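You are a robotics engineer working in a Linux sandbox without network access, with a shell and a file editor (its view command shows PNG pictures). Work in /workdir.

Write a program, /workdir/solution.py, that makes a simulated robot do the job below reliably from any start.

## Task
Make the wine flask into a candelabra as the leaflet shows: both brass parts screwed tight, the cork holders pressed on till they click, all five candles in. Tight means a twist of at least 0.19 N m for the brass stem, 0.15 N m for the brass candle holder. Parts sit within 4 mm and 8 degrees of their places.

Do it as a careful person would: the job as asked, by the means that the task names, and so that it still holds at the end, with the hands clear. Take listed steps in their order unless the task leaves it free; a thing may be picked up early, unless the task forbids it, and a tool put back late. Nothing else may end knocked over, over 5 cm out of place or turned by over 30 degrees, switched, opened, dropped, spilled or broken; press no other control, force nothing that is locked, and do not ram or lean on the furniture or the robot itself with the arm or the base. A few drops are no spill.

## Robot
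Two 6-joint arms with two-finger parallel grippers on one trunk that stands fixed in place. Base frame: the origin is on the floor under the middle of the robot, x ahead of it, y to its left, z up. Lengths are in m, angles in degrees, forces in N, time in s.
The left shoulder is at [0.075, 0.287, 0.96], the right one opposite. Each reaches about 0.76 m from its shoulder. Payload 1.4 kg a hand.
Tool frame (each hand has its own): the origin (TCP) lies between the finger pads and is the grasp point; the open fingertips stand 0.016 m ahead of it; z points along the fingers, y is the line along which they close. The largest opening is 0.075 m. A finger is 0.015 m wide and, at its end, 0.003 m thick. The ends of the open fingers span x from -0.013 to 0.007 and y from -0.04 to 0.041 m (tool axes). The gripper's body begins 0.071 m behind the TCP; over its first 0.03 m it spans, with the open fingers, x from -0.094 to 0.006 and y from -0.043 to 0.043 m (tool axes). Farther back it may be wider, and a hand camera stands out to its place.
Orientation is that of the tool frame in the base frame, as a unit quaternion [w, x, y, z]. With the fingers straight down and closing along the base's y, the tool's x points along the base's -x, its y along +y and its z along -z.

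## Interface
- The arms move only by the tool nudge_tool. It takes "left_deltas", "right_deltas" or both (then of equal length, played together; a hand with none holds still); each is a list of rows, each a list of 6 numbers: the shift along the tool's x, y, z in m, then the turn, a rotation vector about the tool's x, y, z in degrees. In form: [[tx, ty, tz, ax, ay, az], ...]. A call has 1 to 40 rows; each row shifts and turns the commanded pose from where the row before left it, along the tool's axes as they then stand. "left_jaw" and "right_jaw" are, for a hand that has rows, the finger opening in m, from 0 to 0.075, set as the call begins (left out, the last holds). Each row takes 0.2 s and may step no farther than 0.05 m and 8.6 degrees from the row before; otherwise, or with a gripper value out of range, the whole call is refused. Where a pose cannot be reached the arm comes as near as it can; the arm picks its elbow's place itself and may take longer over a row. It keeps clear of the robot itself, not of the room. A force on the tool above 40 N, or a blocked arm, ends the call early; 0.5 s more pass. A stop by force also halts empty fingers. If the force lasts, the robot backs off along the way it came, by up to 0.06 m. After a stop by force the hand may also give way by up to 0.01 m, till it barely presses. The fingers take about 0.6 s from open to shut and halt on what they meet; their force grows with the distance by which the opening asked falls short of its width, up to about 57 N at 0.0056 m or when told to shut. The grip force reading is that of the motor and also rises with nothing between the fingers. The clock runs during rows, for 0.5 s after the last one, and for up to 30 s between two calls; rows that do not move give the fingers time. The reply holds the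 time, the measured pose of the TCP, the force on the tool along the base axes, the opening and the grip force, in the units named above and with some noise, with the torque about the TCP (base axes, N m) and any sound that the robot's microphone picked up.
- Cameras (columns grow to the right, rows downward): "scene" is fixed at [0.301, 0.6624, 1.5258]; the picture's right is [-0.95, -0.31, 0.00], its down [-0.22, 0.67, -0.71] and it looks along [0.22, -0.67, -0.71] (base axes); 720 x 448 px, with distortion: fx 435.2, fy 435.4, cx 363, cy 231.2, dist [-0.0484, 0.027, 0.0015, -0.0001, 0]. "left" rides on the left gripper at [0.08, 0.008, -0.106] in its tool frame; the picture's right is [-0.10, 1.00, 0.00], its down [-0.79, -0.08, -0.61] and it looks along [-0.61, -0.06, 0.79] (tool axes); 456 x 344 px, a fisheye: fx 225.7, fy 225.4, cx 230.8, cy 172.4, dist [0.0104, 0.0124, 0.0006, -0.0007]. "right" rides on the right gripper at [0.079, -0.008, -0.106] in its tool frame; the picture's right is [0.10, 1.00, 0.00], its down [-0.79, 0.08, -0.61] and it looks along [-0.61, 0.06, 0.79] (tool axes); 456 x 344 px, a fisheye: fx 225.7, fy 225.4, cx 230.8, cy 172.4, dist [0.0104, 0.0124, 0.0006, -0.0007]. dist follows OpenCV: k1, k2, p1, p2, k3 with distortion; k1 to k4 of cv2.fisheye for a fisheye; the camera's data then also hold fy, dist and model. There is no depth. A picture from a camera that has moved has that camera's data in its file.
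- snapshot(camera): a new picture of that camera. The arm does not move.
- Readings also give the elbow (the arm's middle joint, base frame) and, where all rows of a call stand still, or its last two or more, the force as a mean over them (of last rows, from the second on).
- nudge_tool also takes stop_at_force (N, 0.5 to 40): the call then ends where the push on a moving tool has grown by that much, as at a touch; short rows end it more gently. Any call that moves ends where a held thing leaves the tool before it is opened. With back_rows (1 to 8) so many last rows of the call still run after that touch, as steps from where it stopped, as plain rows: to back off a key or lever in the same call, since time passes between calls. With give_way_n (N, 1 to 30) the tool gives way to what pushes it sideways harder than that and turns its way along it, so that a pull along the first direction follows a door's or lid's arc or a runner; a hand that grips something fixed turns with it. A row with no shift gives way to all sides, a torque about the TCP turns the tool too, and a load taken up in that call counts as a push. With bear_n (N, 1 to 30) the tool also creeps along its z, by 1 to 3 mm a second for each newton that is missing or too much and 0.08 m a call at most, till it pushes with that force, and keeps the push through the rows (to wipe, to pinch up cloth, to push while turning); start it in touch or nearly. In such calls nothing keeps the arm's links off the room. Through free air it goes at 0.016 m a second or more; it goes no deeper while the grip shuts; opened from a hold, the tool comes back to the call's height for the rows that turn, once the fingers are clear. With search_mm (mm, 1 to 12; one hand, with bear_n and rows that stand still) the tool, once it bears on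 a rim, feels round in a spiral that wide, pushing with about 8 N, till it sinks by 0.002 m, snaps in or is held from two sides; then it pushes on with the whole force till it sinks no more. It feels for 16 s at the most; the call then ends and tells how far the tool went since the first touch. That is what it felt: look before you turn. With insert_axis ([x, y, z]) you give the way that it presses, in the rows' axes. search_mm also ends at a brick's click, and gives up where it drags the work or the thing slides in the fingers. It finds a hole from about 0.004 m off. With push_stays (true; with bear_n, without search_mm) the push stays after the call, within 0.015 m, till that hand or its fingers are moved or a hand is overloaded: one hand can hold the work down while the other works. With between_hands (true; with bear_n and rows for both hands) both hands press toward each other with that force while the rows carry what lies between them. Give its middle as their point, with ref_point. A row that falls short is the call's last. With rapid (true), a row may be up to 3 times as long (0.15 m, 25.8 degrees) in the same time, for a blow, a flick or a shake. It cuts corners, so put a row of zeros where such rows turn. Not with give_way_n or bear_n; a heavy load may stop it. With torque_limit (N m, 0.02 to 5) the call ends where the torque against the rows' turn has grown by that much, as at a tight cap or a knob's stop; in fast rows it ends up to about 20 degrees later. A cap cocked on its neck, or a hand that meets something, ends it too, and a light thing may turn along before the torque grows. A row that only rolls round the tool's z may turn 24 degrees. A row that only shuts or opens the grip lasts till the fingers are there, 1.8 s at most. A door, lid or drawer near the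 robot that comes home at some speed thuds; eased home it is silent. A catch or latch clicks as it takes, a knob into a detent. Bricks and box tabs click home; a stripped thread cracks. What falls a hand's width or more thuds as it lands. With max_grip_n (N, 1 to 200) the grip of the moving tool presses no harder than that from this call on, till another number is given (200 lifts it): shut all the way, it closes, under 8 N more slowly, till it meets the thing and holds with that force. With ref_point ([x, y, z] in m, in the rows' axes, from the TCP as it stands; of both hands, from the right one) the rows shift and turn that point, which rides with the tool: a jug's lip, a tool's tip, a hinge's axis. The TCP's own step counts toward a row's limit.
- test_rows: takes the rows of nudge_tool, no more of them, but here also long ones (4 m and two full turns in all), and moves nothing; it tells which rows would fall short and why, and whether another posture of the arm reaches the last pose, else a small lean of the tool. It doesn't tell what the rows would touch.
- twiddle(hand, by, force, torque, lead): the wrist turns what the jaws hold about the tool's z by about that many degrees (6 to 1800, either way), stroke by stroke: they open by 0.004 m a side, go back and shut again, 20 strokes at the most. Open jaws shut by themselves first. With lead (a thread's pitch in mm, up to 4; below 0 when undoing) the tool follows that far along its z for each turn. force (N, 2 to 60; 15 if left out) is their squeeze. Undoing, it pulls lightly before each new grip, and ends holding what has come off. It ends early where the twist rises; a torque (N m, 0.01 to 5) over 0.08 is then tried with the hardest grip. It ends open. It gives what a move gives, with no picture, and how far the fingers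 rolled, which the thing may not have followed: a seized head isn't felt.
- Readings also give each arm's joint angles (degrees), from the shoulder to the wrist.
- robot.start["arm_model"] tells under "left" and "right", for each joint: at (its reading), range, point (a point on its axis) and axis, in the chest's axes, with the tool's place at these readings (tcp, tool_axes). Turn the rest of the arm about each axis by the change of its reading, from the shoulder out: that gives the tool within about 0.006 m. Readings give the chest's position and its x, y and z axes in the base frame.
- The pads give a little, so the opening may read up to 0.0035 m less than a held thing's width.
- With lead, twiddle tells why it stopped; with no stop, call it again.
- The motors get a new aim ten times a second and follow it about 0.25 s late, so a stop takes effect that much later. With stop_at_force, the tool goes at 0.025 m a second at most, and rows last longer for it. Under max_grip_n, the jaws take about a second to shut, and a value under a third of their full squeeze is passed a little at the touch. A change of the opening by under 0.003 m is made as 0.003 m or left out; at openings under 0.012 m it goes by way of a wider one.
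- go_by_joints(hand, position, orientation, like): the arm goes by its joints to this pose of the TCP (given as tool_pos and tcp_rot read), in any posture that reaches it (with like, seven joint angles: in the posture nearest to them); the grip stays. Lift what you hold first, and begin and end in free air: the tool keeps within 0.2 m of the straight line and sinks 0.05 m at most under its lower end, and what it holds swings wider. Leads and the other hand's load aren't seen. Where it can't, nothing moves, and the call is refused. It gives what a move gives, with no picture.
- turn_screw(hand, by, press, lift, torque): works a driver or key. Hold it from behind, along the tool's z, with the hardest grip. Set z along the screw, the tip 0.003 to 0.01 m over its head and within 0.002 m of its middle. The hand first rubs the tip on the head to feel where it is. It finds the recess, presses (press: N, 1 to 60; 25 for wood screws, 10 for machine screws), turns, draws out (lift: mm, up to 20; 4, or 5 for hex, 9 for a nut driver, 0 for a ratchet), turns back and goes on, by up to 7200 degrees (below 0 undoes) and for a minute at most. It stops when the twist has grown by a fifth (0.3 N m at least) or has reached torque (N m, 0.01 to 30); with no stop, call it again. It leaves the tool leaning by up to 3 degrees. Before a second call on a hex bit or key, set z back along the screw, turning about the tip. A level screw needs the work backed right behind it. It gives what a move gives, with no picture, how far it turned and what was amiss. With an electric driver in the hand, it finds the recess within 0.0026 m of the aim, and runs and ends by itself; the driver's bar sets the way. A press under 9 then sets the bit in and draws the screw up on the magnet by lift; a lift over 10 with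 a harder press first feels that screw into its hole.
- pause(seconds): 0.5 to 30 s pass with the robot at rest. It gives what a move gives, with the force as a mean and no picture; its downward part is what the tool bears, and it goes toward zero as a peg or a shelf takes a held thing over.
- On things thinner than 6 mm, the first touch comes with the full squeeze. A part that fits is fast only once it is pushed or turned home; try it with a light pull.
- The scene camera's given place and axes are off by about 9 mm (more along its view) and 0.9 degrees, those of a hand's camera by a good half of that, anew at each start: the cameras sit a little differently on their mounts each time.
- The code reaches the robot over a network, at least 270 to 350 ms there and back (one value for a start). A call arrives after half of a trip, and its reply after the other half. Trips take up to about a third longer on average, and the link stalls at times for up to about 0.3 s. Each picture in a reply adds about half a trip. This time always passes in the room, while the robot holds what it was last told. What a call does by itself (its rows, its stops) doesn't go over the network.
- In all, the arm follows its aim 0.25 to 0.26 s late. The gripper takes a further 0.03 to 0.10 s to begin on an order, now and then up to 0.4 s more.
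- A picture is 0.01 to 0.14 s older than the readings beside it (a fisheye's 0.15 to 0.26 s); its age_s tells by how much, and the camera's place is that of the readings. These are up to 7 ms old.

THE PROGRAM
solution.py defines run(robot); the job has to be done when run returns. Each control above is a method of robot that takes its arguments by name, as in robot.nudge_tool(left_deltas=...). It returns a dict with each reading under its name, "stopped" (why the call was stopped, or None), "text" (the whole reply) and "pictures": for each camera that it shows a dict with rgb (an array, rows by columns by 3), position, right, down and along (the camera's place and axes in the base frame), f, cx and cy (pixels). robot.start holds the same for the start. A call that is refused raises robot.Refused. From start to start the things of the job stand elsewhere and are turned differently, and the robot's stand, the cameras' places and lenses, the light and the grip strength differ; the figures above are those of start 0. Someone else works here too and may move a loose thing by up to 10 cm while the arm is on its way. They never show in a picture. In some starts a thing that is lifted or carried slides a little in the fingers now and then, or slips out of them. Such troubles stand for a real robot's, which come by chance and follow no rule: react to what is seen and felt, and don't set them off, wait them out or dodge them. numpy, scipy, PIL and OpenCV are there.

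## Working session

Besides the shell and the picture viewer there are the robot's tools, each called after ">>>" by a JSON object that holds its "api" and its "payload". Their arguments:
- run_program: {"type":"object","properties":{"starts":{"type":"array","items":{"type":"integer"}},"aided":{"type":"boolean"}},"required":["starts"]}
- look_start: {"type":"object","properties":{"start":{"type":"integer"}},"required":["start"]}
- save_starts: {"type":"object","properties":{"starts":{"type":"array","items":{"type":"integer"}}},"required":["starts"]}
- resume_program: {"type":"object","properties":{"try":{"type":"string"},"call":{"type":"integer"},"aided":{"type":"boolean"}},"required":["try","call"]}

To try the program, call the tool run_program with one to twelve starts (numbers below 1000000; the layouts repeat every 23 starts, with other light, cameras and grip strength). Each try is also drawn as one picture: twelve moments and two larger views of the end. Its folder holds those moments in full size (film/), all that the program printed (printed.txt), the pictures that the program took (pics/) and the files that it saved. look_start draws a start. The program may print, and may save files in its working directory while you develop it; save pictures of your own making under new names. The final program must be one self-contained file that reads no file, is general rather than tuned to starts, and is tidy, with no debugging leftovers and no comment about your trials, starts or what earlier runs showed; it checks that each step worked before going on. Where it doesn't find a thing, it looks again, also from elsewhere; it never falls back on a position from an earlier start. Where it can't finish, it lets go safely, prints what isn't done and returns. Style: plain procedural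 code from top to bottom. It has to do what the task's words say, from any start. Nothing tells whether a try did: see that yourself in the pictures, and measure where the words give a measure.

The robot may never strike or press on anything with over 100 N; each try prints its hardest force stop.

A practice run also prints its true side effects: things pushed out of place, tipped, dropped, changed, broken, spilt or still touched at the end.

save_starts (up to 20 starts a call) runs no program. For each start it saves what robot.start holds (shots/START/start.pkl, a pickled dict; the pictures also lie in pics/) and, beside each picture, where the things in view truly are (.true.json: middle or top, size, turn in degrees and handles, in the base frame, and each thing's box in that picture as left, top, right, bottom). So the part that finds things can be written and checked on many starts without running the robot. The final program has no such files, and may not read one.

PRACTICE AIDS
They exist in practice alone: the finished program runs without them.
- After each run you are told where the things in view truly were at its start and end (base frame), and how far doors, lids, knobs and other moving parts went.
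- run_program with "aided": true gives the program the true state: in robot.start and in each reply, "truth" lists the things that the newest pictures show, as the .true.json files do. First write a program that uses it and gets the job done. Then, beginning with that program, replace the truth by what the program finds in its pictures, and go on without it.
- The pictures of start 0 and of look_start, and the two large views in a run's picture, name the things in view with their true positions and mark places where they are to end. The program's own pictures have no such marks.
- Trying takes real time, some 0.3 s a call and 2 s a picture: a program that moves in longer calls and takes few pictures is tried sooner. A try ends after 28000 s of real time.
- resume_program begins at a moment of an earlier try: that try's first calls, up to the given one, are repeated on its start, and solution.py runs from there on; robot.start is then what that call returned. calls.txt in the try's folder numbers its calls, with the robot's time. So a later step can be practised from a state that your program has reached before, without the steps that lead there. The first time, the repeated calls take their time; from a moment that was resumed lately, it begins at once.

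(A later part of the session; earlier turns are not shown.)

```bash
cd /workdir && cat src/g_plan.py src/h_task.py
```

```text
# ---------------------------------------------------------------- planning ways, views and grasps

CAMERA_TILT = 37.7
LIFT = 50
PLATFORM = np.array([[0, 0, 830], [190, 410, 45]])      # the robot's own stand: middle and half size
LINKS = np.array([(0, 70), (0.33, 55), (0.66, 55), (1, 75), (1.25, 80),     # balls from shoulder (0) to wrist (3)
                  (1.5, 62), (1.7, 54), (1.85, 48), (2, 48), (2.5, 48), (3, 45)])
SWEEP = np.array([7, 7, 6, 4, 3, 2])        # about how far the hand goes for a degree of each joint
HOLDS = {                                   # width, heights at which to pinch, squeeze and weight in N
    'flask': (30, [168], 200, 15), 'stem': (36, [11], 200, 1), 'pan': (58, [9.5], 40, 0.5),
    'dark': (18, [9.5], 200, 0.3), 'pale': (18, [9.5], 200, 0.3), 'bead': (26, [13], 40, 0.1),
    'dish': (44, [9], 40, 0.2), 'holder': (27.6, [17], 200, 1), 'cork': (24, [17], 200, 0),
    'red': (13, [30, 45, 60], 30, 0.1), 'white': (13, [30, 45, 60], 30, 0.1)}


@cache
def hand_balls(opening):
    """Balls (x, y, z, radius) that fill a hand with its camera, in tool axes."""
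    sections = np.array(FINGER + ((16, -2, 2, 0, 1),))
    filling = [(x, y, -80, 22) for x in (-86, -61, -36, -11) for y in (-32, 0, 32)]
    filling += [(-44, 0, -125, 40), (10, 0, -122, 18), (45, 0, -122, 18), (89, 0, -121, 31)]
    for z in (15, 11, 3, -6, -16, -28, -41, -54):
        back, front, inner, outer = (np.interp(z, sections[:, 0], column) for column in sections.T[1:])
        r = (outer - inner) / 2
        filling += [(x, side * (opening / 2 + inner + r), z, r)
                    for x in np.linspace(back + r, front - r, 2 + (z < 0)) for side in (-1, 1)]
    return np.array(filling)


def balls(hand, q, opening, held=None):
    """The centres and radii of balls that fill an arm and what it holds."""
    local = hand_balls(round(opening))
    if held:
        local = np.r_[local, np.pad(held['p'] + held['form']['skin'] @ held['R'].T, ((0, 0), (0, 1)))]
    p, R = true_pose(hand, q, ARM[hand]['errors'])
    links = (1 - abs(LINKS[:, :1] - np.arange(4))).clip(0) @ np.stack(chain(hand, q)[0][:4], -2)
    return np.concatenate([links, p[..., None, :] + local[:, :3] @ R.mT], -2), np.r_[LINKS[:, 1], local[:, 3]]


def room(points, things, hand=None):
    """About how far points are from these things, from this hand's arm and from all that stands around."""
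    height = points[..., 2] - TABLE
    limits = [clearance(points, things), height, 870 - points[..., 0],
              norm((abs(points - PLATFORM[0]) - PLATFORM[1]).clip(0))]
    if JOB.get('surveyed'):
        limits += [np.maximum(on_grid(JOB['leaflet'], points - height[..., None] * [0.3, 0, 0]), height - 330),
                   np.maximum(on_grid(JOB['clutter'], points), height - 100)]
    else:
        limits.append(np.maximum(330 - points[..., 0], height - 215))
    if hand:
        centres, radii = balls(hand, joints(hand), ARM[hand]['opening'], ARM[hand]['held'])
        limits.append((cdist(points.reshape(-1, 3), centres) - radii - 22).min(1).reshape(height.shape))
    return np.min(limits, 0)


def gaps(hand, q, opening, things=None):
    """How far an arm keeps from these things; with none given, with its load and from all else."""
    held = ARM[hand]['held'] if things is None else None
    centres, radii = balls(hand, q, opening, held)
    centres, radii = centres[:, 5:], radii[5:]
    free = room(centres, others(held), OTHER[hand]) if things is None else room(centres, things)
    free = np.minimum(free, norm((centres - SHOULDER[hand])[..., :2]) - 70 + 200 * (radii > 46)) - radii
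    if held:
        return np.minimum(free.min(1), 5 + 0.4 * on_grid(JOB['inside'], forward(hand, q)[0]))
    return free.min(1)


def spare(hand, q, opening, ends, wanted):
    """By how much the gaps are wider than needed; near the ends of a way, less is needed."""
    gap = gaps(hand, np.r_[ends, q], opening)
    return gap[2:] - np.minimum(wanted, (gap[:2] - 3 + wanted / 100 * cdist(q * SWEEP, ends * SWEEP)).min(1))


def waypoints(hand, ends):
    """Random joint angles above and behind both ends of a way, and in the free air between."""
    p, R = forward(hand, ends)
    offsets = DICE.normal(size=(30, 2, 3)) * 0.3 + DICE.random((30, 2, 1)) * UP - DICE.random((30, 2, 1)) * R[..., 2]
    near = inverse(hand, p + unit(offsets) * np.geomspace(25, 330, 30)[:, None, None], R)
    swing, reach, height, pitch = DICE.uniform([-60, 220, -110, 0], [60, 450, 140, 60], (40, 4)).T
    far = inverse(hand, SHOULDER[hand] + reach[:, None] * level(swing) + np.outer(height, UP), attitude(swing, pitch))
    return np.concatenate([q[margin > 3] for q, margin in (near, far)])


def route(hand, goal, opening):
    """A clear way through joint space, or None. Only the legs of the shortest way so far are tested."""
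    ends = np.array([joints(hand), goal])
    for wanted in (22, 22, 14, 7):
        nodes = waypoints(hand, ends)
        nodes = np.r_[ends, nodes[spare(hand, nodes, opening, ends, wanted) > 0]]
        legs = (nodes - nodes[:, None]) * SWEEP
        costs, tested = norm(legs) + 60, np.zeros(legs.shape[:2], bool)
        for _ in range(100):
            onward, path = dijkstra(costs, indices=1, return_predecessors=True)[1], [0]
            if onward[0] < 0:
                break
            while path[-1] != 1:
                path.append(onward[path[-1]])
            untested = [leg for leg in zip(path, path[1:]) if not tested[leg]]
            if not untested:
                return nodes[path]
            a, b = untested[0]
            tested[a, b] = tested[b, a] = True
            q = np.linspace(nodes[a], nodes[b], int(norm(legs[a, b]) / 12) + 5)
            margins = spare(hand, q, opening, ends, wanted)
            if margins.min() < 0:
                snag = ((q[margins.argmin()] - nodes) * SWEEP)[:, None]
                share = (np.vecdot(snag, legs) / (norm(legs) ** 2 + 1)).clip(0, 1)
                costs[(norm(share[..., None] * legs - snag) < 45) & ~tested] *= 1.3
                costs[a, b] = costs[b, a] = np.inf
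    return None


def travel(hand, p, R, jaw=None):
    """Takes the tool to a pose by a clear way, easing into and out of each leg."""
    goal, margin = aim(hand, p, R)
    path = route(hand, goal, ARM[hand]['opening']) if margin > 0 else None
    if path is None:
        raise RuntimeError('no clear way for the %s arm' % hand)
    rows = []
    for a, b in zip(path, path[1:]):
        count = int(max(norm((b - a) * SWEEP) / 36, norm(b - a) / 6)) + 3
        rows += list(a + np.outer(0.5 - 0.5 * np.cos(np.linspace(0, np.pi, count)[1:]), b - a))
    follow(hand, rows, still=3)
    if jaw is not None and abs(jaw - ARM[hand]['opening']) > 3:
        grip(hand, jaw)


def park(hand):
    p = np.array([250, -400 * SIDE[hand], 1030])
    if norm(tool(hand)[0] - p) > 30:
        travel(hand, p, attitude(0, 20))


def viewpoint(hand, target, slopes, across=np.zeros(3), sink=0):
    """The cost and the pose of the best view of a point: near, clear, not through the fingers, across a direction,
    and with room for the other hand to sink that far."""
    distance, swing, slope, aside, above = DICE.uniform([170, -80, slopes[0], -25, 12],
                                                        [360, 80, slopes[1], 25, 28], (900, 5)).T
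    swing += heading(target - SHOULDER[hand])
    sight = attitude(swing, 90 - slope)[..., 2]
    R = attitude(swing + aside, 90 - slope - CAMERA_TILT + above)
    p = target - distance[:, None] * sight - R @ ARM[hand]['camera']['p']
    q, margin = aim(hand, p, R)
    cost = np.where(margin > 4, distance / 80 + 3 * (sight @ across) ** 2 + (aside / 50) ** 2, np.inf)
    ok = np.isfinite(cost)
    gap = np.min([gaps(hand, aim(hand, p[ok] + rise * UP, R[ok])[0], ARM[hand]['opening']) for rise in {0, sink}], 0)
    view = room(target - sight[ok, None] * np.arange(45, 170, 12)[:, None], THINGS, OTHER[hand]).min(1)
    cost[ok] += np.where(gap > 18, 20 / gap.clip(1), np.inf) + 12 / (view.clip(0) + 3)
    return cost.min(), hand, p[cost.argmin()], R[cost.argmin()]


def wide(kind):
    """How far the fingers open around a part."""
    return min(OPEN, HOLDS[kind][0] + (14 if kind in ('red', 'white') else 24))


@cache
def grasps(kind):
    """Tool poses in a part's axes, by grasp and by the part's symmetry, and how poor each grasp is."""
    wooden = kind in ('dark', 'pale')
    ways = [(-27 * wooden, height, 0, pitch, min(2, ((pitch - 37) / 20) ** 2))
            for height in HOLDS[kind][1] for pitch in range(-110, 111, 5)]
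    if wooden:
        ways += [(-PEG, 23, yaw, pitch, 8) for yaw in range(0, 360, 15) for pitch in range(0, 50, 15)]
    x, height, yaw, pitch, poor = np.array(ways).T
    symmetries = spin(2, np.arange(0, 360, 180 if wooden else 10))
    R = symmetries @ attitude(yaw, pitch)[:, None]
    return np.matvec(symmetries, np.c_[x, 0 * x, height][:, None]) - R @ PINCH, R, poor[:, None]


def efforts(hand, kind, p, R, rise, things):
    """How awkward it is to come down to each tool pose from this far above; infinite where it can't be done."""
    cost = np.where((abs(R[..., 2, 1]) < 0.12), 0.0, np.inf)
    for height, opening in ((4, wide(kind)), (rise, wide(kind)), (rise / 3, HOLDS[kind][0])):
        ok = np.isfinite(cost)
        q, margin = aim(hand, p[ok] + height * UP, R[ok])
        gap = np.zeros(len(q))
        gap[margin > 4] = gaps(hand, q[margin > 4], opening, things)
        strain = 5 / margin.clip(1) + ((q[:, 4] - 90) / 90) ** 2 + (q[:, 5] / 120) ** 2 + (q[:, 0] / 70) ** 2
        cost[ok] += np.where(gap > 4, strain + 6 / gap.clip(1), np.inf)
    return cost


def options(kind, p, R, rise, things):
    """The efforts of holding a part at this pose, by hand, grasp and symmetry."""
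    points, axes, _ = grasps(kind)
    return np.array([efforts(hand, kind, p + points @ R.T, R @ axes, rise, things) for hand in HANDS])


def picks(thing, ghosts=()):
    return options(thing['kind'], *pose(thing), LIFT, others(thing) + list(ghosts)) + grasps(thing['kind'])[2]


def best_grasp(kind, here, there):
    """The cost, the hand and the grasp that suit two sets of options best."""
    total = here + there.min(2, keepdims=True)
    hand, *index = np.unravel_index(total.argmin(), total.shape)
    return total.min(), HANDS[hand], [part[tuple(index)] for part in grasps(kind)[:2]]


def holding(thing, p, R):
    """The tool pose that brings a held thing to this pose."""
    R = R @ thing['R'].T
    return p - R @ thing['p'], R


def turns_of(thing, p, R, rise):
    """The turns that leave a held part looking as at this pose, after their efforts."""
    turns = R @ spin(2, np.arange(0, 360, 180 if thing['kind'] in ('dark', 'pale') else 5))
    return efforts(thing['parent'], thing['kind'], *holding(thing, p, turns), rise, others(thing)), turns


def handiest(thing, p, R, rise):
    cost, turns = turns_of(thing, p, R, rise)
    if np.isinf(cost.min()):
        raise RuntimeError('the %s does not lie in the fingers as it should' % NAMES[thing['kind']])
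    return turns[cost.argmin()]


def free_places(thing, ghosts, count):
    """Random poses in which a part would rest on the bare table with room around it."""
    found = []
    for cell in DICE.permutation(GRID[(JOB['free'] > 20) & (GRID[..., 0] < 600) & (abs(GRID[..., 1] + 50) < 480)])[:1500]:
        p, R = settle(thing['kind'], cell, spin(2, DICE.uniform(0, 360)) @ pose(thing)[1])
        skin = p + thing['form']['skin'] @ R.T
        if (on_grid(JOB['free'], skin).min() > 8 and on_grid(JOB['inside'], skin).min() > 35
                and clearance(skin, others(thing) + ghosts).min() > 24):
            found.append((p, R))
            if len(found) == count:
                break
    return found


# ---------------------------------------------------------------- looking round

SURVEY = (300, 120, 0, 3, 75), (370, 240, -25, 12, 0), (300, 400, 0, 0, 75), (370, 300, 45, 20, 40), (430, 120, 10, 27, 0)


def survey():
    """Each hand looks over its half of the table, at several openings so that it gets to know its fingers."""
    for hand in HANDS:
        p, R = tool(hand)
        if p[2] < 990:
            glide(hand, np.r_[p[:2], 1000], R, step=30)
    for hand in sorted(HANDS, key=lambda hand: SIDE[hand] * tool(hand)[0][1]):
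        park(hand)
    for hand in HANDS:
        for x, y, yaw, pitch, opening in SURVEY:
            travel(hand, np.array([x, -SIDE[hand] * y, 1005]), attitude(-SIDE[hand] * yaw, pitch), opening)
            study(photograph(hand))
        park(hand)
    JOB['surveyed'] = True


def look_at(target):
    """Studies a spot of the table from above, with whichever hand sees it better."""
    cost, hand, p, R = min(viewpoint(hand, target + 15 * UP, (45, 85)) for hand in HANDS)
    if cost < np.inf:
        travel(hand, p, R)
        study(photograph(hand))
        park(hand)


def search(kinds, views):
    """Looks into the least seen corners till all things of these kinds are known."""
    for _ in range(views):
        for kind, count in KIT.items():
            ranked = sorted(every(kind), key=lambda thing: -thing['belief'] - 9 * thing['mounted'])
            for thing in ranked[count:]:
                say('surplus', kind, middle(thing))
                forget(thing)
                JOB['unseen'] += norm(GRID - middle(thing)) < 60
        if all(len(every(kind)) == KIT[kind] for kind in kinds):
            return
        wanted = (JOB['inside'] > 15) & (JOB['leaflet'] > 10) & (JOB['clutter'] > 10) & (clearance(GRID, THINGS) > 12)
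        wanted = wanted * (GRID[..., 0] < 790) * (abs(GRID[..., 1] + 40) < 560) * JOB['unseen'] * (1.1 - JOB['bare'])
        target = GRID.reshape(-1, 3)[(cv2.GaussianBlur(wanted, (0, 0), 8) * (wanted > 0)).argmax()]
        say('search', [k for k in kinds if len(every(k)) != KIT[k]], target)
        JOB['unseen'] *= np.where(norm(GRID - target) < 70, 0.4, 1)
        look_at(target)


def lose(thing, why):
    """Gives up what was known of a thing, so that it is searched for anew, first of all nearby."""
    JOB['unseen'] = 0.03 + np.exp(-(norm((GRID - middle(thing))[..., :2]) / 150) ** 2)
    forget(thing)
    raise RuntimeError('the %s %s' % (NAMES[thing['kind']], why))


# ---------------------------------------------------------------- picking up and putting down

IN_FINGERS = np.array([1.5, 0.4, 1.5, 2, 3, 2])     # how a thing may lie off in the fingers


def fetch(thing, hand, grasp):
    """Picks a thing up, looking at it again and again on the way down."""
    width, _, squeeze, weight = HOLDS[thing['kind']]
    if any(arm['held'] for arm in ARM.values()):
        raise RuntimeError('a hand is not free')
    keep()
    say('fetch', thing['kind'], hand, middle(thing).round(), 'pitch', between(pose(thing)[1] @ grasp[1][:, 2], -UP).round())
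    park(OTHER[hand])
    grip(hand, wide(thing['kind']))
    travel(hand, spot(thing, grasp[0]) + LIFT * UP, pose(thing)[1] @ grasp[1])
    heights = [LIFT, 20, 0.3]
    while heights:
        picture, expected = photograph(hand), middle(thing)
        track(picture, ARM[hand]['fingers'], least=0.45)
        take_bearings(picture, thing)
        if not track(picture, thing, upset=8 * ON_TABLE)['good'] and heights[0] > 10:
            lose(thing, 'is not where it was')
        p, R = spot(thing, grasp[0]), pose(thing)[1] @ grasp[1]
        say('  at', heights[0], (tool(hand)[0] - p).round(1), 'moved', (middle(thing) - expected).round(1))
        if norm(middle(thing) - expected) < 5:
            heights.pop(0)
        if heights:
            glide(hand, p + heights[0] * UP, R, step=6, still=1)
    trim(hand, PINCH, p + R @ PINCH, 1.2)
    if abs(tool(hand)[0][2] - p[2]) > 1.8:
        dip(hand, PINCH, tool(hand)[0][2] - p[2])
        trim(hand, PINCH, p + R @ PINCH, 1.5)
    grip(hand, 0, squeeze)
    say('  got', ARM[hand]['opening'], (tool(hand)[0] - p).round(1))
    if not (3 if thing['kind'] in ('dark', 'pale') else width - 6) < ARM[hand]['opening'] < width + 5:
        let_go(hand, thing, LIFT)
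        lose(thing, 'was not caught')
    hang(thing, hand, IN_FINGERS)
    thing['p'][1] -= (thing['p'] + thing['R'] @ (grasp[0] + grasp[1] @ PINCH))[1]
    ARM[hand].update(held=thing, load=weight * UP)
    p, R = tool(hand)
    glide(hand, p + (20 if thing['kind'] == 'flask' else LIFT) * UP, R, still=3)
    check_hold(photograph(hand), thing)


def check_hold(picture, thing):
    """Makes sure that a thing is still in the fingers, and sees how it lies there."""
    hand = thing['parent']
    if ARM[hand]['opening'] < 2:
        ARM[hand].update(held=None, load=0 * UP)
        JOB['fallen'].add(thing['kind'])
        lose(thing, 'slipped out of the fingers')
    loosen(thing, 0.1 * IN_FINGERS)
    fit = track(picture, thing, least=0.4, upset=3 * IN_FINGERS)
    say('  hold', picture['hand'][0], '%.2f %.0f' % (fit['score'], fit['surprise']), fit['upset'], thing['p'].round(1), thing['R'][:, 2].round(2))
    return fit['good']


def let_go(hand, thing, rise):
    """Takes the strain off the arm, opens the fingers and lifts them away."""
    ARM[hand].update(held=None, load=0 * UP)
    relax(hand)
    p, R = tool(hand)
    grip(hand, wide(thing['kind']))
    glide(hand, p + rise * UP, R, still=3)


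def put_down(thing, p, R):
    """Stands a held thing on the table."""
    hand = thing['parent']
    R = handiest(thing, p, R, LIFT)
    say('put', thing['kind'], p.round())
    if thing['kind'] == 'flask':
        glide(hand, *holding(thing, p + 20 * UP, R), still=3)
    else:
        travel(hand, *holding(thing, p + LIFT * UP, R))
    for height in (8, 0):
        picture = photograph(hand)
        take_bearings(picture)
        check_hold(picture, thing)
        glide(hand, *holding(thing, p + height * UP, R), step=8 if height else 3, touching=not height)
    while ARM[hand]['load'][2] > 2:
        ARM[hand]['load'] -= 5 * UP
        glide(hand, *holding(thing, p, R), touching=True)
    place(thing, None, *settle(thing['kind'], middle(thing), pose(thing)[1]), 3 * ON_TABLE)
    let_go(hand, thing, LIFT)
    picture = photograph(hand)
    take_bearings(picture, thing)
    chart(picture)
    if not track(picture, thing, upset=8 * ON_TABLE)['good']:
        lose(thing, 'is not where it was put')


def shift(thing, goal, ghosts):
    """Moves a part to a free place, if it can to one from which it can be taken to its goal."""
    kind, here, plans = thing['kind'], picks(thing), []
    for p, R in free_places(thing, ghosts, 40):
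        there = options(kind, p, R, LIFT, others(thing) + ghosts)
        cost, hand, grasp = best_grasp(kind, here, there)
        onward = min(best_grasp(kind, there + grasps(kind)[2], goal)[0], 40 - np.isfinite(there).any(2).sum() / 10)
        plans.append((cost + 2 * onward + norm(p - middle(thing)) / 300, len(plans), hand, grasp, p, R))
        if len(plans) > 11 and min(plans)[0] < 25:
            break
    if not plans or np.isinf(min(plans)[0]):
        raise RuntimeError('the %s cannot be got at' % NAMES[kind])
    _, _, hand, grasp, p, R = min(plans)
    say('shift', kind, min(plans)[0], len(plans))
    fetch(thing, hand, grasp)
    put_down(thing, p, R)


# ---------------------------------------------------------------- bringing the flask within reach of both hands

CROWN = shape(drum(108, 212, 262) + drum(29, 180, 290))     # the room that the candelabra will take


def ghost(form, p):
    return dict(form=form, parent=None, p=p, R=np.eye(3))


def loose_parts():
    return [thing for thing in THINGS if thing['parent'] is None and thing['kind'] not in ('flask', 'rack')]


def in_the_way(flask, site):
    way = np.linspace(flask['p'], site, 12)
    return [thing for thing in loose_parts() + every('rack')
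            if clearance(way[1:], [thing]).min() < min(76, clearance(way[:1], [thing])[0])]


def choose_site(flask):
    """A place before the robot that takes the least clearing."""
    stuck = [thing for thing in loose_parts() if np.isinf(picks(thing).min())] + every('rack')
    sites = []
    for site in np.stack(np.mgrid[370:451:10, -60:41:10, TABLE:TABLE + 1], -1).reshape(-1, 3):
        near = [thing for thing in loose_parts() + every('rack') if clearance(site[None], [thing])[0] < 90]
        cost = sum(50 if thing in stuck else 0.5 for thing in in_the_way(flask, site) + near)
        cost += norm((site[:2] - [400, -10]) / [22, 30]) ** 2 + max(0, 68 - on_grid(JOB['inside'], site))
        sites.append((cost, *site))
    return np.array(min(sites)[1:])


def set_flask():
    search(KIT, 4)
    search(['flask'], 6)
    if not every('flask'):
        raise RuntimeError('the flask was not found')
    flask = every('flask')[0]
    site = choose_site(flask)
    say('site', site, 'from', flask['p'].round())
    if norm(site - flask['p']) > 20:
        ghosts = [ghost(CROWN, site)] + [ghost(flask['form'], p) for p in np.linspace(flask['p'], site, 5)]
        while in_the_way(flask, site):
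            shift(min(in_the_way(flask, site), key=lambda thing: picks(thing).min()), np.zeros((1, 1, 1)), ghosts)
        pitch = between(grasps('flask')[1][..., 2], -UP)
        there = options('flask', site, flask['R'], LIFT, others(flask)) + ((pitch - 20) / 8) ** 2
        cost, hand, grasp = best_grasp('flask', picks(flask), there)
        if np.isinf(cost):
            raise RuntimeError('the flask cannot be got at')
        fetch(flask, hand, grasp)
        put_down(flask, site, np.eye(3))
    flask['mounted'] = True


def lay_out():
    """Fetches forward the parts that the candelabra will bar the way to."""
    search(KIT, 8)
    ghosts = [ghost(CROWN, every('flask')[0]['p'])]
    for thing in loose_parts():
        if picks(thing).min() < np.inf and picks(thing, ghosts).min() > picks(thing).min() + 2.5:
            shift(thing, np.zeros((1, 1, 1)), ghosts)
```

```bash
cd /workdir && cat src/c_shapes.py src/d_scene.py src/z_dev.py; ps aux | grep dry | head
```

```text
# ---------------------------------------------------------------- shapes

STEP = 1.0                                  # spacing of the points along an edge
FACETS = level(np.arange(24) * 15.0)


def along(a, b):
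    """Evenly spaced points between a and b."""
    count = int(norm(b - a) / STEP) + 1
    return a + np.outer((np.arange(count) + 0.5) / count, b - a)


def lathe(*profile, x=0.0, sign=1, rims=(0, -1)):
    """Convex pieces turned about an upright axis from (radius, height) pairs; sign -1 makes a hollow."""
    profile = np.array(profile, float)
    pieces = []
    for (r0, z0), (r1, z1) in zip(profile, profile[1:]):
        slope = (r1 - r0) / (z1 - z0)
        walls = np.c_[FACETS - slope * UP, slope * z0 - 0.99 * r0 - x * FACETS[:, 0]]
        sides = along(np.array([x, r0, z0, slope]), np.array([x, r1, z1, slope]))
        pieces.append(dict(sign=[sign], planes=[np.r_[walls, [[0, 0, -1, z0], [0, 0, 1, -z1]]]], sides=sides,
                           bounds=[[x, 0, (z0 + z1) / 2, 0, 0, (z1 - z0) / 2, max(r0, r1)]]))
    for r, z in profile[list(rims)]:
        out = level(np.linspace(0, 360, int(2 * np.pi * r / STEP), endpoint=False))
        pieces.append(dict(edges=np.c_[r * out + [x, 0, z], np.cross(UP, out)]))
    return pieces


def loft(*sections, sign=1):
    """Convex pieces between level rectangles, each given as (z, x0, x1, y0, y1)."""
    rings = np.array([[(x0, y0, z), (x1, y0, z), (x1, y1, z), (x0, y1, z)] for z, x0, x1, y0, y1 in sections], float)
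    lines = [(ring[k - 1], ring[k]) for ring in rings[[0, -1]] for k in range(4)]
    pieces = []
    for lower, upper in zip(rings, rings[1:]):
        corners = np.r_[lower, upper]
        lines += zip(lower, upper)
        pieces.append(dict(sign=[sign], planes=[np.resize(ConvexHull(corners).equations, (26, 4))],
                           bounds=[np.r_[corners.min(0) + corners.max(0), np.ptp(corners, axis=0), 0] / 2]))
    return pieces + [dict(edges=along(np.r_[a, unit(b - a)], np.r_[b, unit(b - a)])) for a, b in lines]


def drum(radius, z0, z1, **options):
    return lathe((radius, z0), (radius, z1), **options)


def bore(radius, z0, z1, **options):
    return drum(radius, z0, z1, sign=-1, **options)


def block(length, width, z0, z1, sign=1):
    return loft(*[(z, -length / 2, length / 2, -width / 2, width / 2) for z in (z0, z1)], sign=sign)


def shape(pieces, colour=None, coloured_from=-np.inf):
    """Joins pieces. The colour is given by the lowest and highest hue, saturation and brightness."""
    empty = dict(sign=np.zeros(0), planes=np.zeros((0, 26, 4)), bounds=np.zeros((0, 7)),
                 edges=np.zeros((0, 6)), sides=np.zeros((0, 4)))
    joined = {key: np.concatenate([none] + [piece.get(key, none) for piece in pieces]) for key, none in empty.items()}
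    bounds = joined['bounds'] = joined['bounds'][joined['sign'] > 0]
    half = bounds[:, 3:6] + bounds[:, 6:] * [1, 1, 0]
    low, high = (bounds[:, :3] - half).min(0), (bounds[:, :3] + half).max(0)
    points = np.random.default_rng(0).uniform(np.maximum(low, [-np.inf, -np.inf, coloured_from]), high, (600, 3))
    inside = ((joined['planes'] @ np.c_[points, np.ones(600)].T).max(1) < -2).any(0)
    skin = np.concatenate([joined['edges'][::11, :3]] + [r * FACETS[::2] + [x, 0, z] for x, r, z, _ in joined['sides'][::-20]])
    return dict(joined, colour=colour, core=points[inside][:40], skin=skin, middle=(low + high) / 2, size=high - low)


@cache
def fingers(opening, stout=0):
    sections = np.array(FINGER) + [2 * stout, -2 * stout, stout, opening / 2, opening / 2 + stout]
    return shape(loft(*sections) + loft(*sections * [1, 1, 1, -1, -1]), ((-60, 0, 0), (300, 1, 0.55)))


def wooden_arm(notch, web, colour):
    pegs = drum(3, 14, 26.4, x=PEG) + drum(3, 14, 26.4, x=-PEG)
    return shape(block(200, 18, 0, 14) + block(18.4, 18, *notch, sign=-1) + bore(3.45, *web) + pegs, colour)


FINGER = (-63.5, -97, 8, 2.2, 23.6), (-56.5, -60, 8.9, 2.1, 23.2), (-14.8, -27, 7.9, 0, 6.4), (12.5, -7.6, 7, 0, 2)
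PALM = shape(loft(*[(z, -75, -14, -30, 30) for z in (-200, -100)], *[(z, -105, 8, -55, 55) for z in (-90, -61)]))
PEG = 86.0
SLOTS = np.arange(-2, 3) * 36.0
BRASS = (33, 0.48, 0.1), (75, 1, 9)
WOOD = (28, 0.3, 0.35), (58, 0.68, 9)
CANDLE = lathe((6.5, 0), (6.5, 75), (1.5, 83.5), rims=(0,))
SHAPES = {
    'flask': shape(lathe((50, 0), (53.5, 12), (58, 28), (63, 46), (64.2, 62), (61.3, 80), (58, 101), rims=(0,))
                   + lathe((52, 101), (47, 110), (35.4, 123), (23.5, 136), (16.4, 151), (13.7, 163), (13.2, 176),
                           rims=(0,))
                   + drum(15.9, 176, 182, rims=()) + drum(13.1, 182, 201, rims=(1,)) + bore(8.6, 182, 201, rims=(1,)),
                   ((75, 0.1, 0.08), (150, 0.6, 0.5)), coloured_from=105),
    'stem': shape(drum(18, 0, 22) + bore(14.5, 0, 16, rims=(0,)) + drum(3, 22, 82, rims=(1,)), BRASS),
    'pan': shape(drum(29, 0, 10) + bore(27.4, 2.5, 10, rims=(0,)) + drum(9, 2.5, 10.4, rims=(1,))
                 + bore(3.3, 0, 10.4), ((5, 0.33, 0.2), (31, 1, 9))),
    'dark': wooden_arm((7, 14), (0, 7), ((5, 0.18, 0.12), (60, 0.62, 0.7))),
    'pale': wooden_arm((0, 7), (7, 14), WOOD),
    'bead': shape(lathe((10.5, 0), (13, 7), (13, 17), (10.5, 24)) + bore(3.3, 0, 24), ((-35, 0.15, 0.1), (12, 0.7, 1))),
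    'dish': shape(drum(22, 0, 9) + bore(20.4, 2, 9, rims=(0,)) + bore(3.4, 0, 2), ((-60, 0, 0.45), (300, 0.11, 9))),
    'holder': shape(drum(13.8, 0, 28) + bore(7.2, 12, 28, rims=(1,)) + bore(3.3, 0, 10, rims=(0,)), BRASS),
    'cork': shape(drum(12, 0, 28) + bore(7.2, 12, 28, rims=(1,)) + bore(3.3, 0, 10, rims=(0,)),
                  ((25, 0.28, 0.15), (64, 0.85, 9))),
    'red': shape(CANDLE, ((-25, 0.4, 0.1), (17, 1, 9))),
    'white': shape(CANDLE, ((-60, 0, 0.4), (110, 0.25, 9))),
    'rack': shape(block(184, 44, 0, 21), WOOD),
}


# ---------------------------------------------------------------- what is where: a Kalman filter over arms and things

THINGS = []
ERROR_SPREAD = np.r_[[1.2, 1.2, 1.2, 2.5, 2.5, 3], [0, .05, .12, .2, .25, .2], [.3] * 6, [5, 3, 3], [.4, .4]]
ERROR_MEAN = np.r_[[0] * 6, [0, .05, 0, .4, .6, .1], [.25, .35, .9, .5, .25, 0], [0, 0, 0], [0, 0]]
PLAY = np.array([0.15, 0.15, 0.15, 0.2, 0.2, 0.2])          # what a joint may be off by from one pose to the next
ON_TABLE = np.array([1, 1, 0.005, 0.01, 0.01, 0.4])         # how a thing that stands on the table may be off


def begin_scene(pictures):
    JOB.update(spread=np.diag(np.tile(np.r_[ERROR_SPREAD, PLAY], 2) ** 2), fallen=set(), unseen=np.ones(GRID.shape[:2]))
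    for number, hand in enumerate(HANDS):
        arm, picture = ARM[hand], pictures[hand]
        arm.update(at=slice(29 * number, 29 * number + 29), errors=np.r_[ERROR_MEAN, np.zeros(6)], looked=joints(hand))
        p, R = forward(hand, arm['read'])
        axes = Rotation.from_matrix(np.c_[picture['right'], picture['down'], picture['along']]).as_matrix()
        mount = (np.array(picture['position']) * 1000 - p) @ R, R.T @ axes
        arm['camera'] = place(dict(number=-1), hand, *mount, [5, 4, 5, 0.45, 0.45, 0.45])
        for kind, form in (('fingers', fingers(round(arm['opening'], 1))), ('palm', PALM)):
            arm[kind] = place(dict(number=-1, kind=kind, form=form), hand, np.zeros(3), np.eye(3), np.zeros(6))


def place(thing, parent, p, R, spread):
    """Sets a thing's pose on its parent (None, a hand or a thing), and how far off it may be."""
    if 'at' not in thing:
        thing['at'] = slice(len(JOB['spread']), len(JOB['spread']) + 6)
        JOB['spread'] = np.pad(JOB['spread'], (0, 6))
    thing.update(parent=parent, p=np.array(p, float), R=R)
    JOB['spread'][thing['at']] = JOB['spread'][:, thing['at']] = 0
    loosen(thing, spread)
    return thing


def add(kind, parent, p, R, spread):
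    thing = dict(number=len(JOB['spread']), kind=kind, form=SHAPES[kind], belief=0.0, tints=[], mounted=False)
    THINGS.append(place(thing, parent, p, R, spread))
    return thing


def hang(thing, parent, spread):
    """Lets a thing ride on another parent from now on."""
    (p, R), (origin, axes) = pose(thing), pose(parent)
    place(thing, parent, (p - origin) @ axes, axes.T @ R, spread)


def loosen(thing, spread):
    JOB['spread'][thing['at'], thing['at']] += np.diag(np.square(spread))


def pose(node):
    if node is None:
        return np.zeros(3), np.eye(3)
    if isinstance(node, str):
        return tool(node)
    p, R = pose(node['parent'])
    return p + R @ node['p'], R @ node['R']


def spot(node, point):
    p, R = pose(node)
    return p + R @ np.asarray(point, float)


def middle(thing):
    return spot(thing, thing['form']['middle'])


def every(*kinds):
    return [thing for thing in THINGS if thing['kind'] in kinds]


def others(*things):
    return [thing for thing in THINGS if thing not in things]


def mounted(*kinds):
    return [thing for thing in every(*kinds) if thing['mounted']]


def rides_on(node, thing):
    return node is thing or (isinstance(node, dict) and rides_on(node['parent'], thing))


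def forget(thing):
    THINGS[:] = [other for other in THINGS if not rides_on(other, thing)]


def clearance(points, things):
    """About how far each point is from the nearest of these things."""
    least = np.full(points.shape[:-1], 90.0)
    for thing in things:
        form, (p, R) = thing['form'], pose(thing)
        local = (points - p) @ R
        near = (abs(local - form['middle']) < form['size'] / 2 + 90).all(-1)
        beyond = abs(local[near][:, None] - form['bounds'][:, :3]) - form['bounds'][:, 3:6]
        aside = norm(beyond[..., :2].clip(0)) - form['bounds'][:, 6]
        least[near] = np.minimum(least[near], np.hypot(aside.clip(0), beyond[..., 2].clip(0)).min(1, initial=90))
    return least


def sensitivity(node, point):
    """How a point that rides on the node shifts, and how the node turns, with each unknown."""
    J = np.zeros((6, len(JOB['spread'])))
    while isinstance(node, dict):
        R = pose(node['parent'])[1]
        lever = np.radians(np.cross(R.T, point - pose(node)[0]).T)
        J[:, node['at']] = np.block([[R, lever], [np.zeros((3, 3)), R]])
        node = node['parent']
    if node:
        p, R = true_pose(node, joints(node), nudged(ARM[node]['errors']))
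        p = p + R @ ((point - p[0]) @ R[0])
        J[:, ARM[node]['at']] = np.c_[p[1:] - p[0], turn_vector(R[1:] @ R[0].T)].T / 0.01
    return J


def learn(J, weight, pull, error):
    """Kalman update from a fit with these normal equations and this error of its own."""
    gain = JOB['spread'] @ J.T @ np.linalg.inv(np.eye(len(J)) + weight @ (J @ JOB['spread'] @ J.T + error))
    change = gain @ pull
    JOB['spread'] -= gain @ weight @ J @ JOB['spread']
    JOB['spread'] = (JOB['spread'] + JOB['spread'].T) / 2
    for arm in ARM.values():
        arm['errors'] = arm['errors'] + change[arm['at']]
    for thing in THINGS + [arm['camera'] for arm in ARM.values()]:
        thing['p'] = thing['p'] + change[thing['at']][:3]
        thing['R'] = turn(change[thing['at']][3:]) @ thing['R']


def allow_for_play():
    """The farther an arm has gone since the last picture, the less is known of its joints' play."""
    for hand, arm in ARM.items():
        kept = np.exp(-norm(joints(hand) - arm['looked']) / 25 - 0.3 * arm.pop('moved', 0))
        play_at = np.arange(29)[23:] + arm['at'].start
        arm['errors'][23:] *= kept
        JOB['spread'][play_at] *= kept
        JOB['spread'][:, play_at] *= kept
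        loosen(arm, np.sqrt(1 - kept ** 2) * np.r_[0.01 * ERROR_SPREAD, PLAY])
        arm['looked'] = joints(hand)
        arm['fingers']['form'] = fingers(round(arm['opening'], 1))





# ================================================================ development harness
import pickle as _pickle, time as _time, traceback as _tb, types as _types, zlib as _zlib, os as _os
np.set_printoptions(precision=2, suppress=True, linewidth=250, legacy='1.25')
_LOG = []
_OUT = []
_NOTES = []
_DEV = dict(calls=0, pics=0, kept={}, t=0, extra=[])
_RESUME = None
_LIMIT = 5000


def say(*a):
    _OUT.append('[%d|%d] ' % (_DEV['calls'], _DEV['pics']) + ' '.join(('%.2f' % x if isinstance(x, float) else str(x)) for x in a))


def keep():
    job = dict({k: v for k, v in JOB.items() if k != 'robot'}, steps=len(STEPS) - len(JOB['steps']))
    forms = [t.pop('form') for t in THINGS]
    _DEV['kept'][_DEV['calls']] = _zlib.compress(_pickle.dumps((ARM, job, THINGS)), 1)
    for t, f in zip(THINGS, forms):
        t['form'] = f
    _OUT.append('[%d] kept' % _DEV['calls']) if False else None


def note(picture, thing, fit):
    if 'pixels' in fit:
        _NOTES.append(dict({k: fit[k] for k in ('score', 'colour', 'shown', 'surprise', 'good', 'change', 'p', 'R') if k in fit}, pic=_DEV['pics'],
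                           kind=(thing or fit)['kind'], pixels=(fit['pixels'] * 32).astype(np.int16)))


def resume(robot):
    if not _RESUME:
        return False
    q = np.delete(robot.start['left_joint angles'], 2), np.delete(robot.start['right_joint angles'], 2)
    for folder, call, *step in _RESUME:
        arm, job, things = _pickle.loads(_zlib.decompress(_pickle.load(open('/workdir/runs/%s/kept.pkl' % folder, 'rb'))[call]))
        if abs(arm['left']['read'] - q[0]).max() + abs(arm['right']['read'] - q[1]).max() < 2:
            break
    else:
        raise ValueError('no such state')
    ARM.update(arm)
    JOB.update(job, robot=robot)
    JOB['steps'] = STEPS[(step or [job.get('steps')])[0]:]
    for a in ARM.values():
        a.setdefault('joints', a['read'])
        a['load'] = a['load'] * UP
    THINGS[:] = things
    for t in THINGS:
        t['form'] = SHAPES[t['kind']]
    _DEV['calls'] = call
    return True


_run = run


def run(robot):
    cv2.setNumThreads(1)
    proxy = _types.SimpleNamespace(start=robot.start, Refused=robot.Refused)

    def slim(r):
        return dict(r, pictures={c: {k: v for k, v in p.items() if k != 'rgb'} for c, p in r.get('pictures', {}).items()})
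    _LOG.append(('start', {}, slim(robot.start)))

    def wrapped(name):
        def call(**k):
            if _os.path.exists('/workdir/v/STOP') or _time.time() - t0 > _LIMIT:
                raise ValueError('stopped from outside')
            r = getattr(robot, name)(**k)
            _DEV['calls'] += 1
            _DEV['t'] = r.get('t')
            state = {h: {key: np.copy(a.get(key, a['read'])) for key in ('command', 'read', 'errors', 'opening', 'joints', 'bias', 'friction')} for h, a in ARM.items()}
            entry = dict(arm=state, call=_DEV['calls'])
            if name == 'snapshot':
                _DEV['pics'] += 1
                things = [dict({k: t[k] for k in ('number', 'kind', 'p', 'R', 'at', 'mounted')}, parent=t['parent']['number'] if isinstance(t['parent'], dict) else t['parent']) for t in THINGS]
                entry.update(pic=_DEV['pics'], things=_pickle.dumps((things, {h: (a['camera']['p'], a['camera']['R']) for h, a in ARM.items()})))
            _LOG.append((name, entry, slim(r)))
            extra = [x for x in r.get('text', '').split('\n') if not x.startswith(('t:', 'left_', 'right_', 'chest', 'left joints', 'right joints'))]
            if extra and name != 'snapshot':
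                say('TEXT', str(extra)[:300])
            return r
        return call
    for name in ('nudge_tool', 'snapshot', 'pause', 'test_rows', 'twiddle', 'go_by_joints'):
        setattr(proxy, name, wrapped(name))
    t0 = _time.time()
    try:
        _run(proxy)
    except Exception:
        say(_tb.format_exc())
        print('EXC', _tb.format_exc()[-120:])
    finally:
        keep()
        say('real', _time.time() - t0, 'cpu', _time.process_time(), 'robot', _DEV['t'])
        print('calls', _DEV['calls'], 'steps left', len(JOB['steps']))
        _pickle.dump(_LOG, open('log.pkl', 'wb'))
        _pickle.dump(_NOTES, open('notes.pkl', 'wb'))
        _pickle.dump(_DEV['kept'], open('kept.pkl', 'wb'))
        open('say.txt', 'w').write('\n'.join(_OUT) + '\n')
agent     6886  0.0  0.1   5260  4136 ?        S    10:26   0:00 /bin/bash ./py tools/dry.py range(23)
agent     6971  0.0  0.0   4320  2668 ?        S    10:26   0:00 grep dry
```

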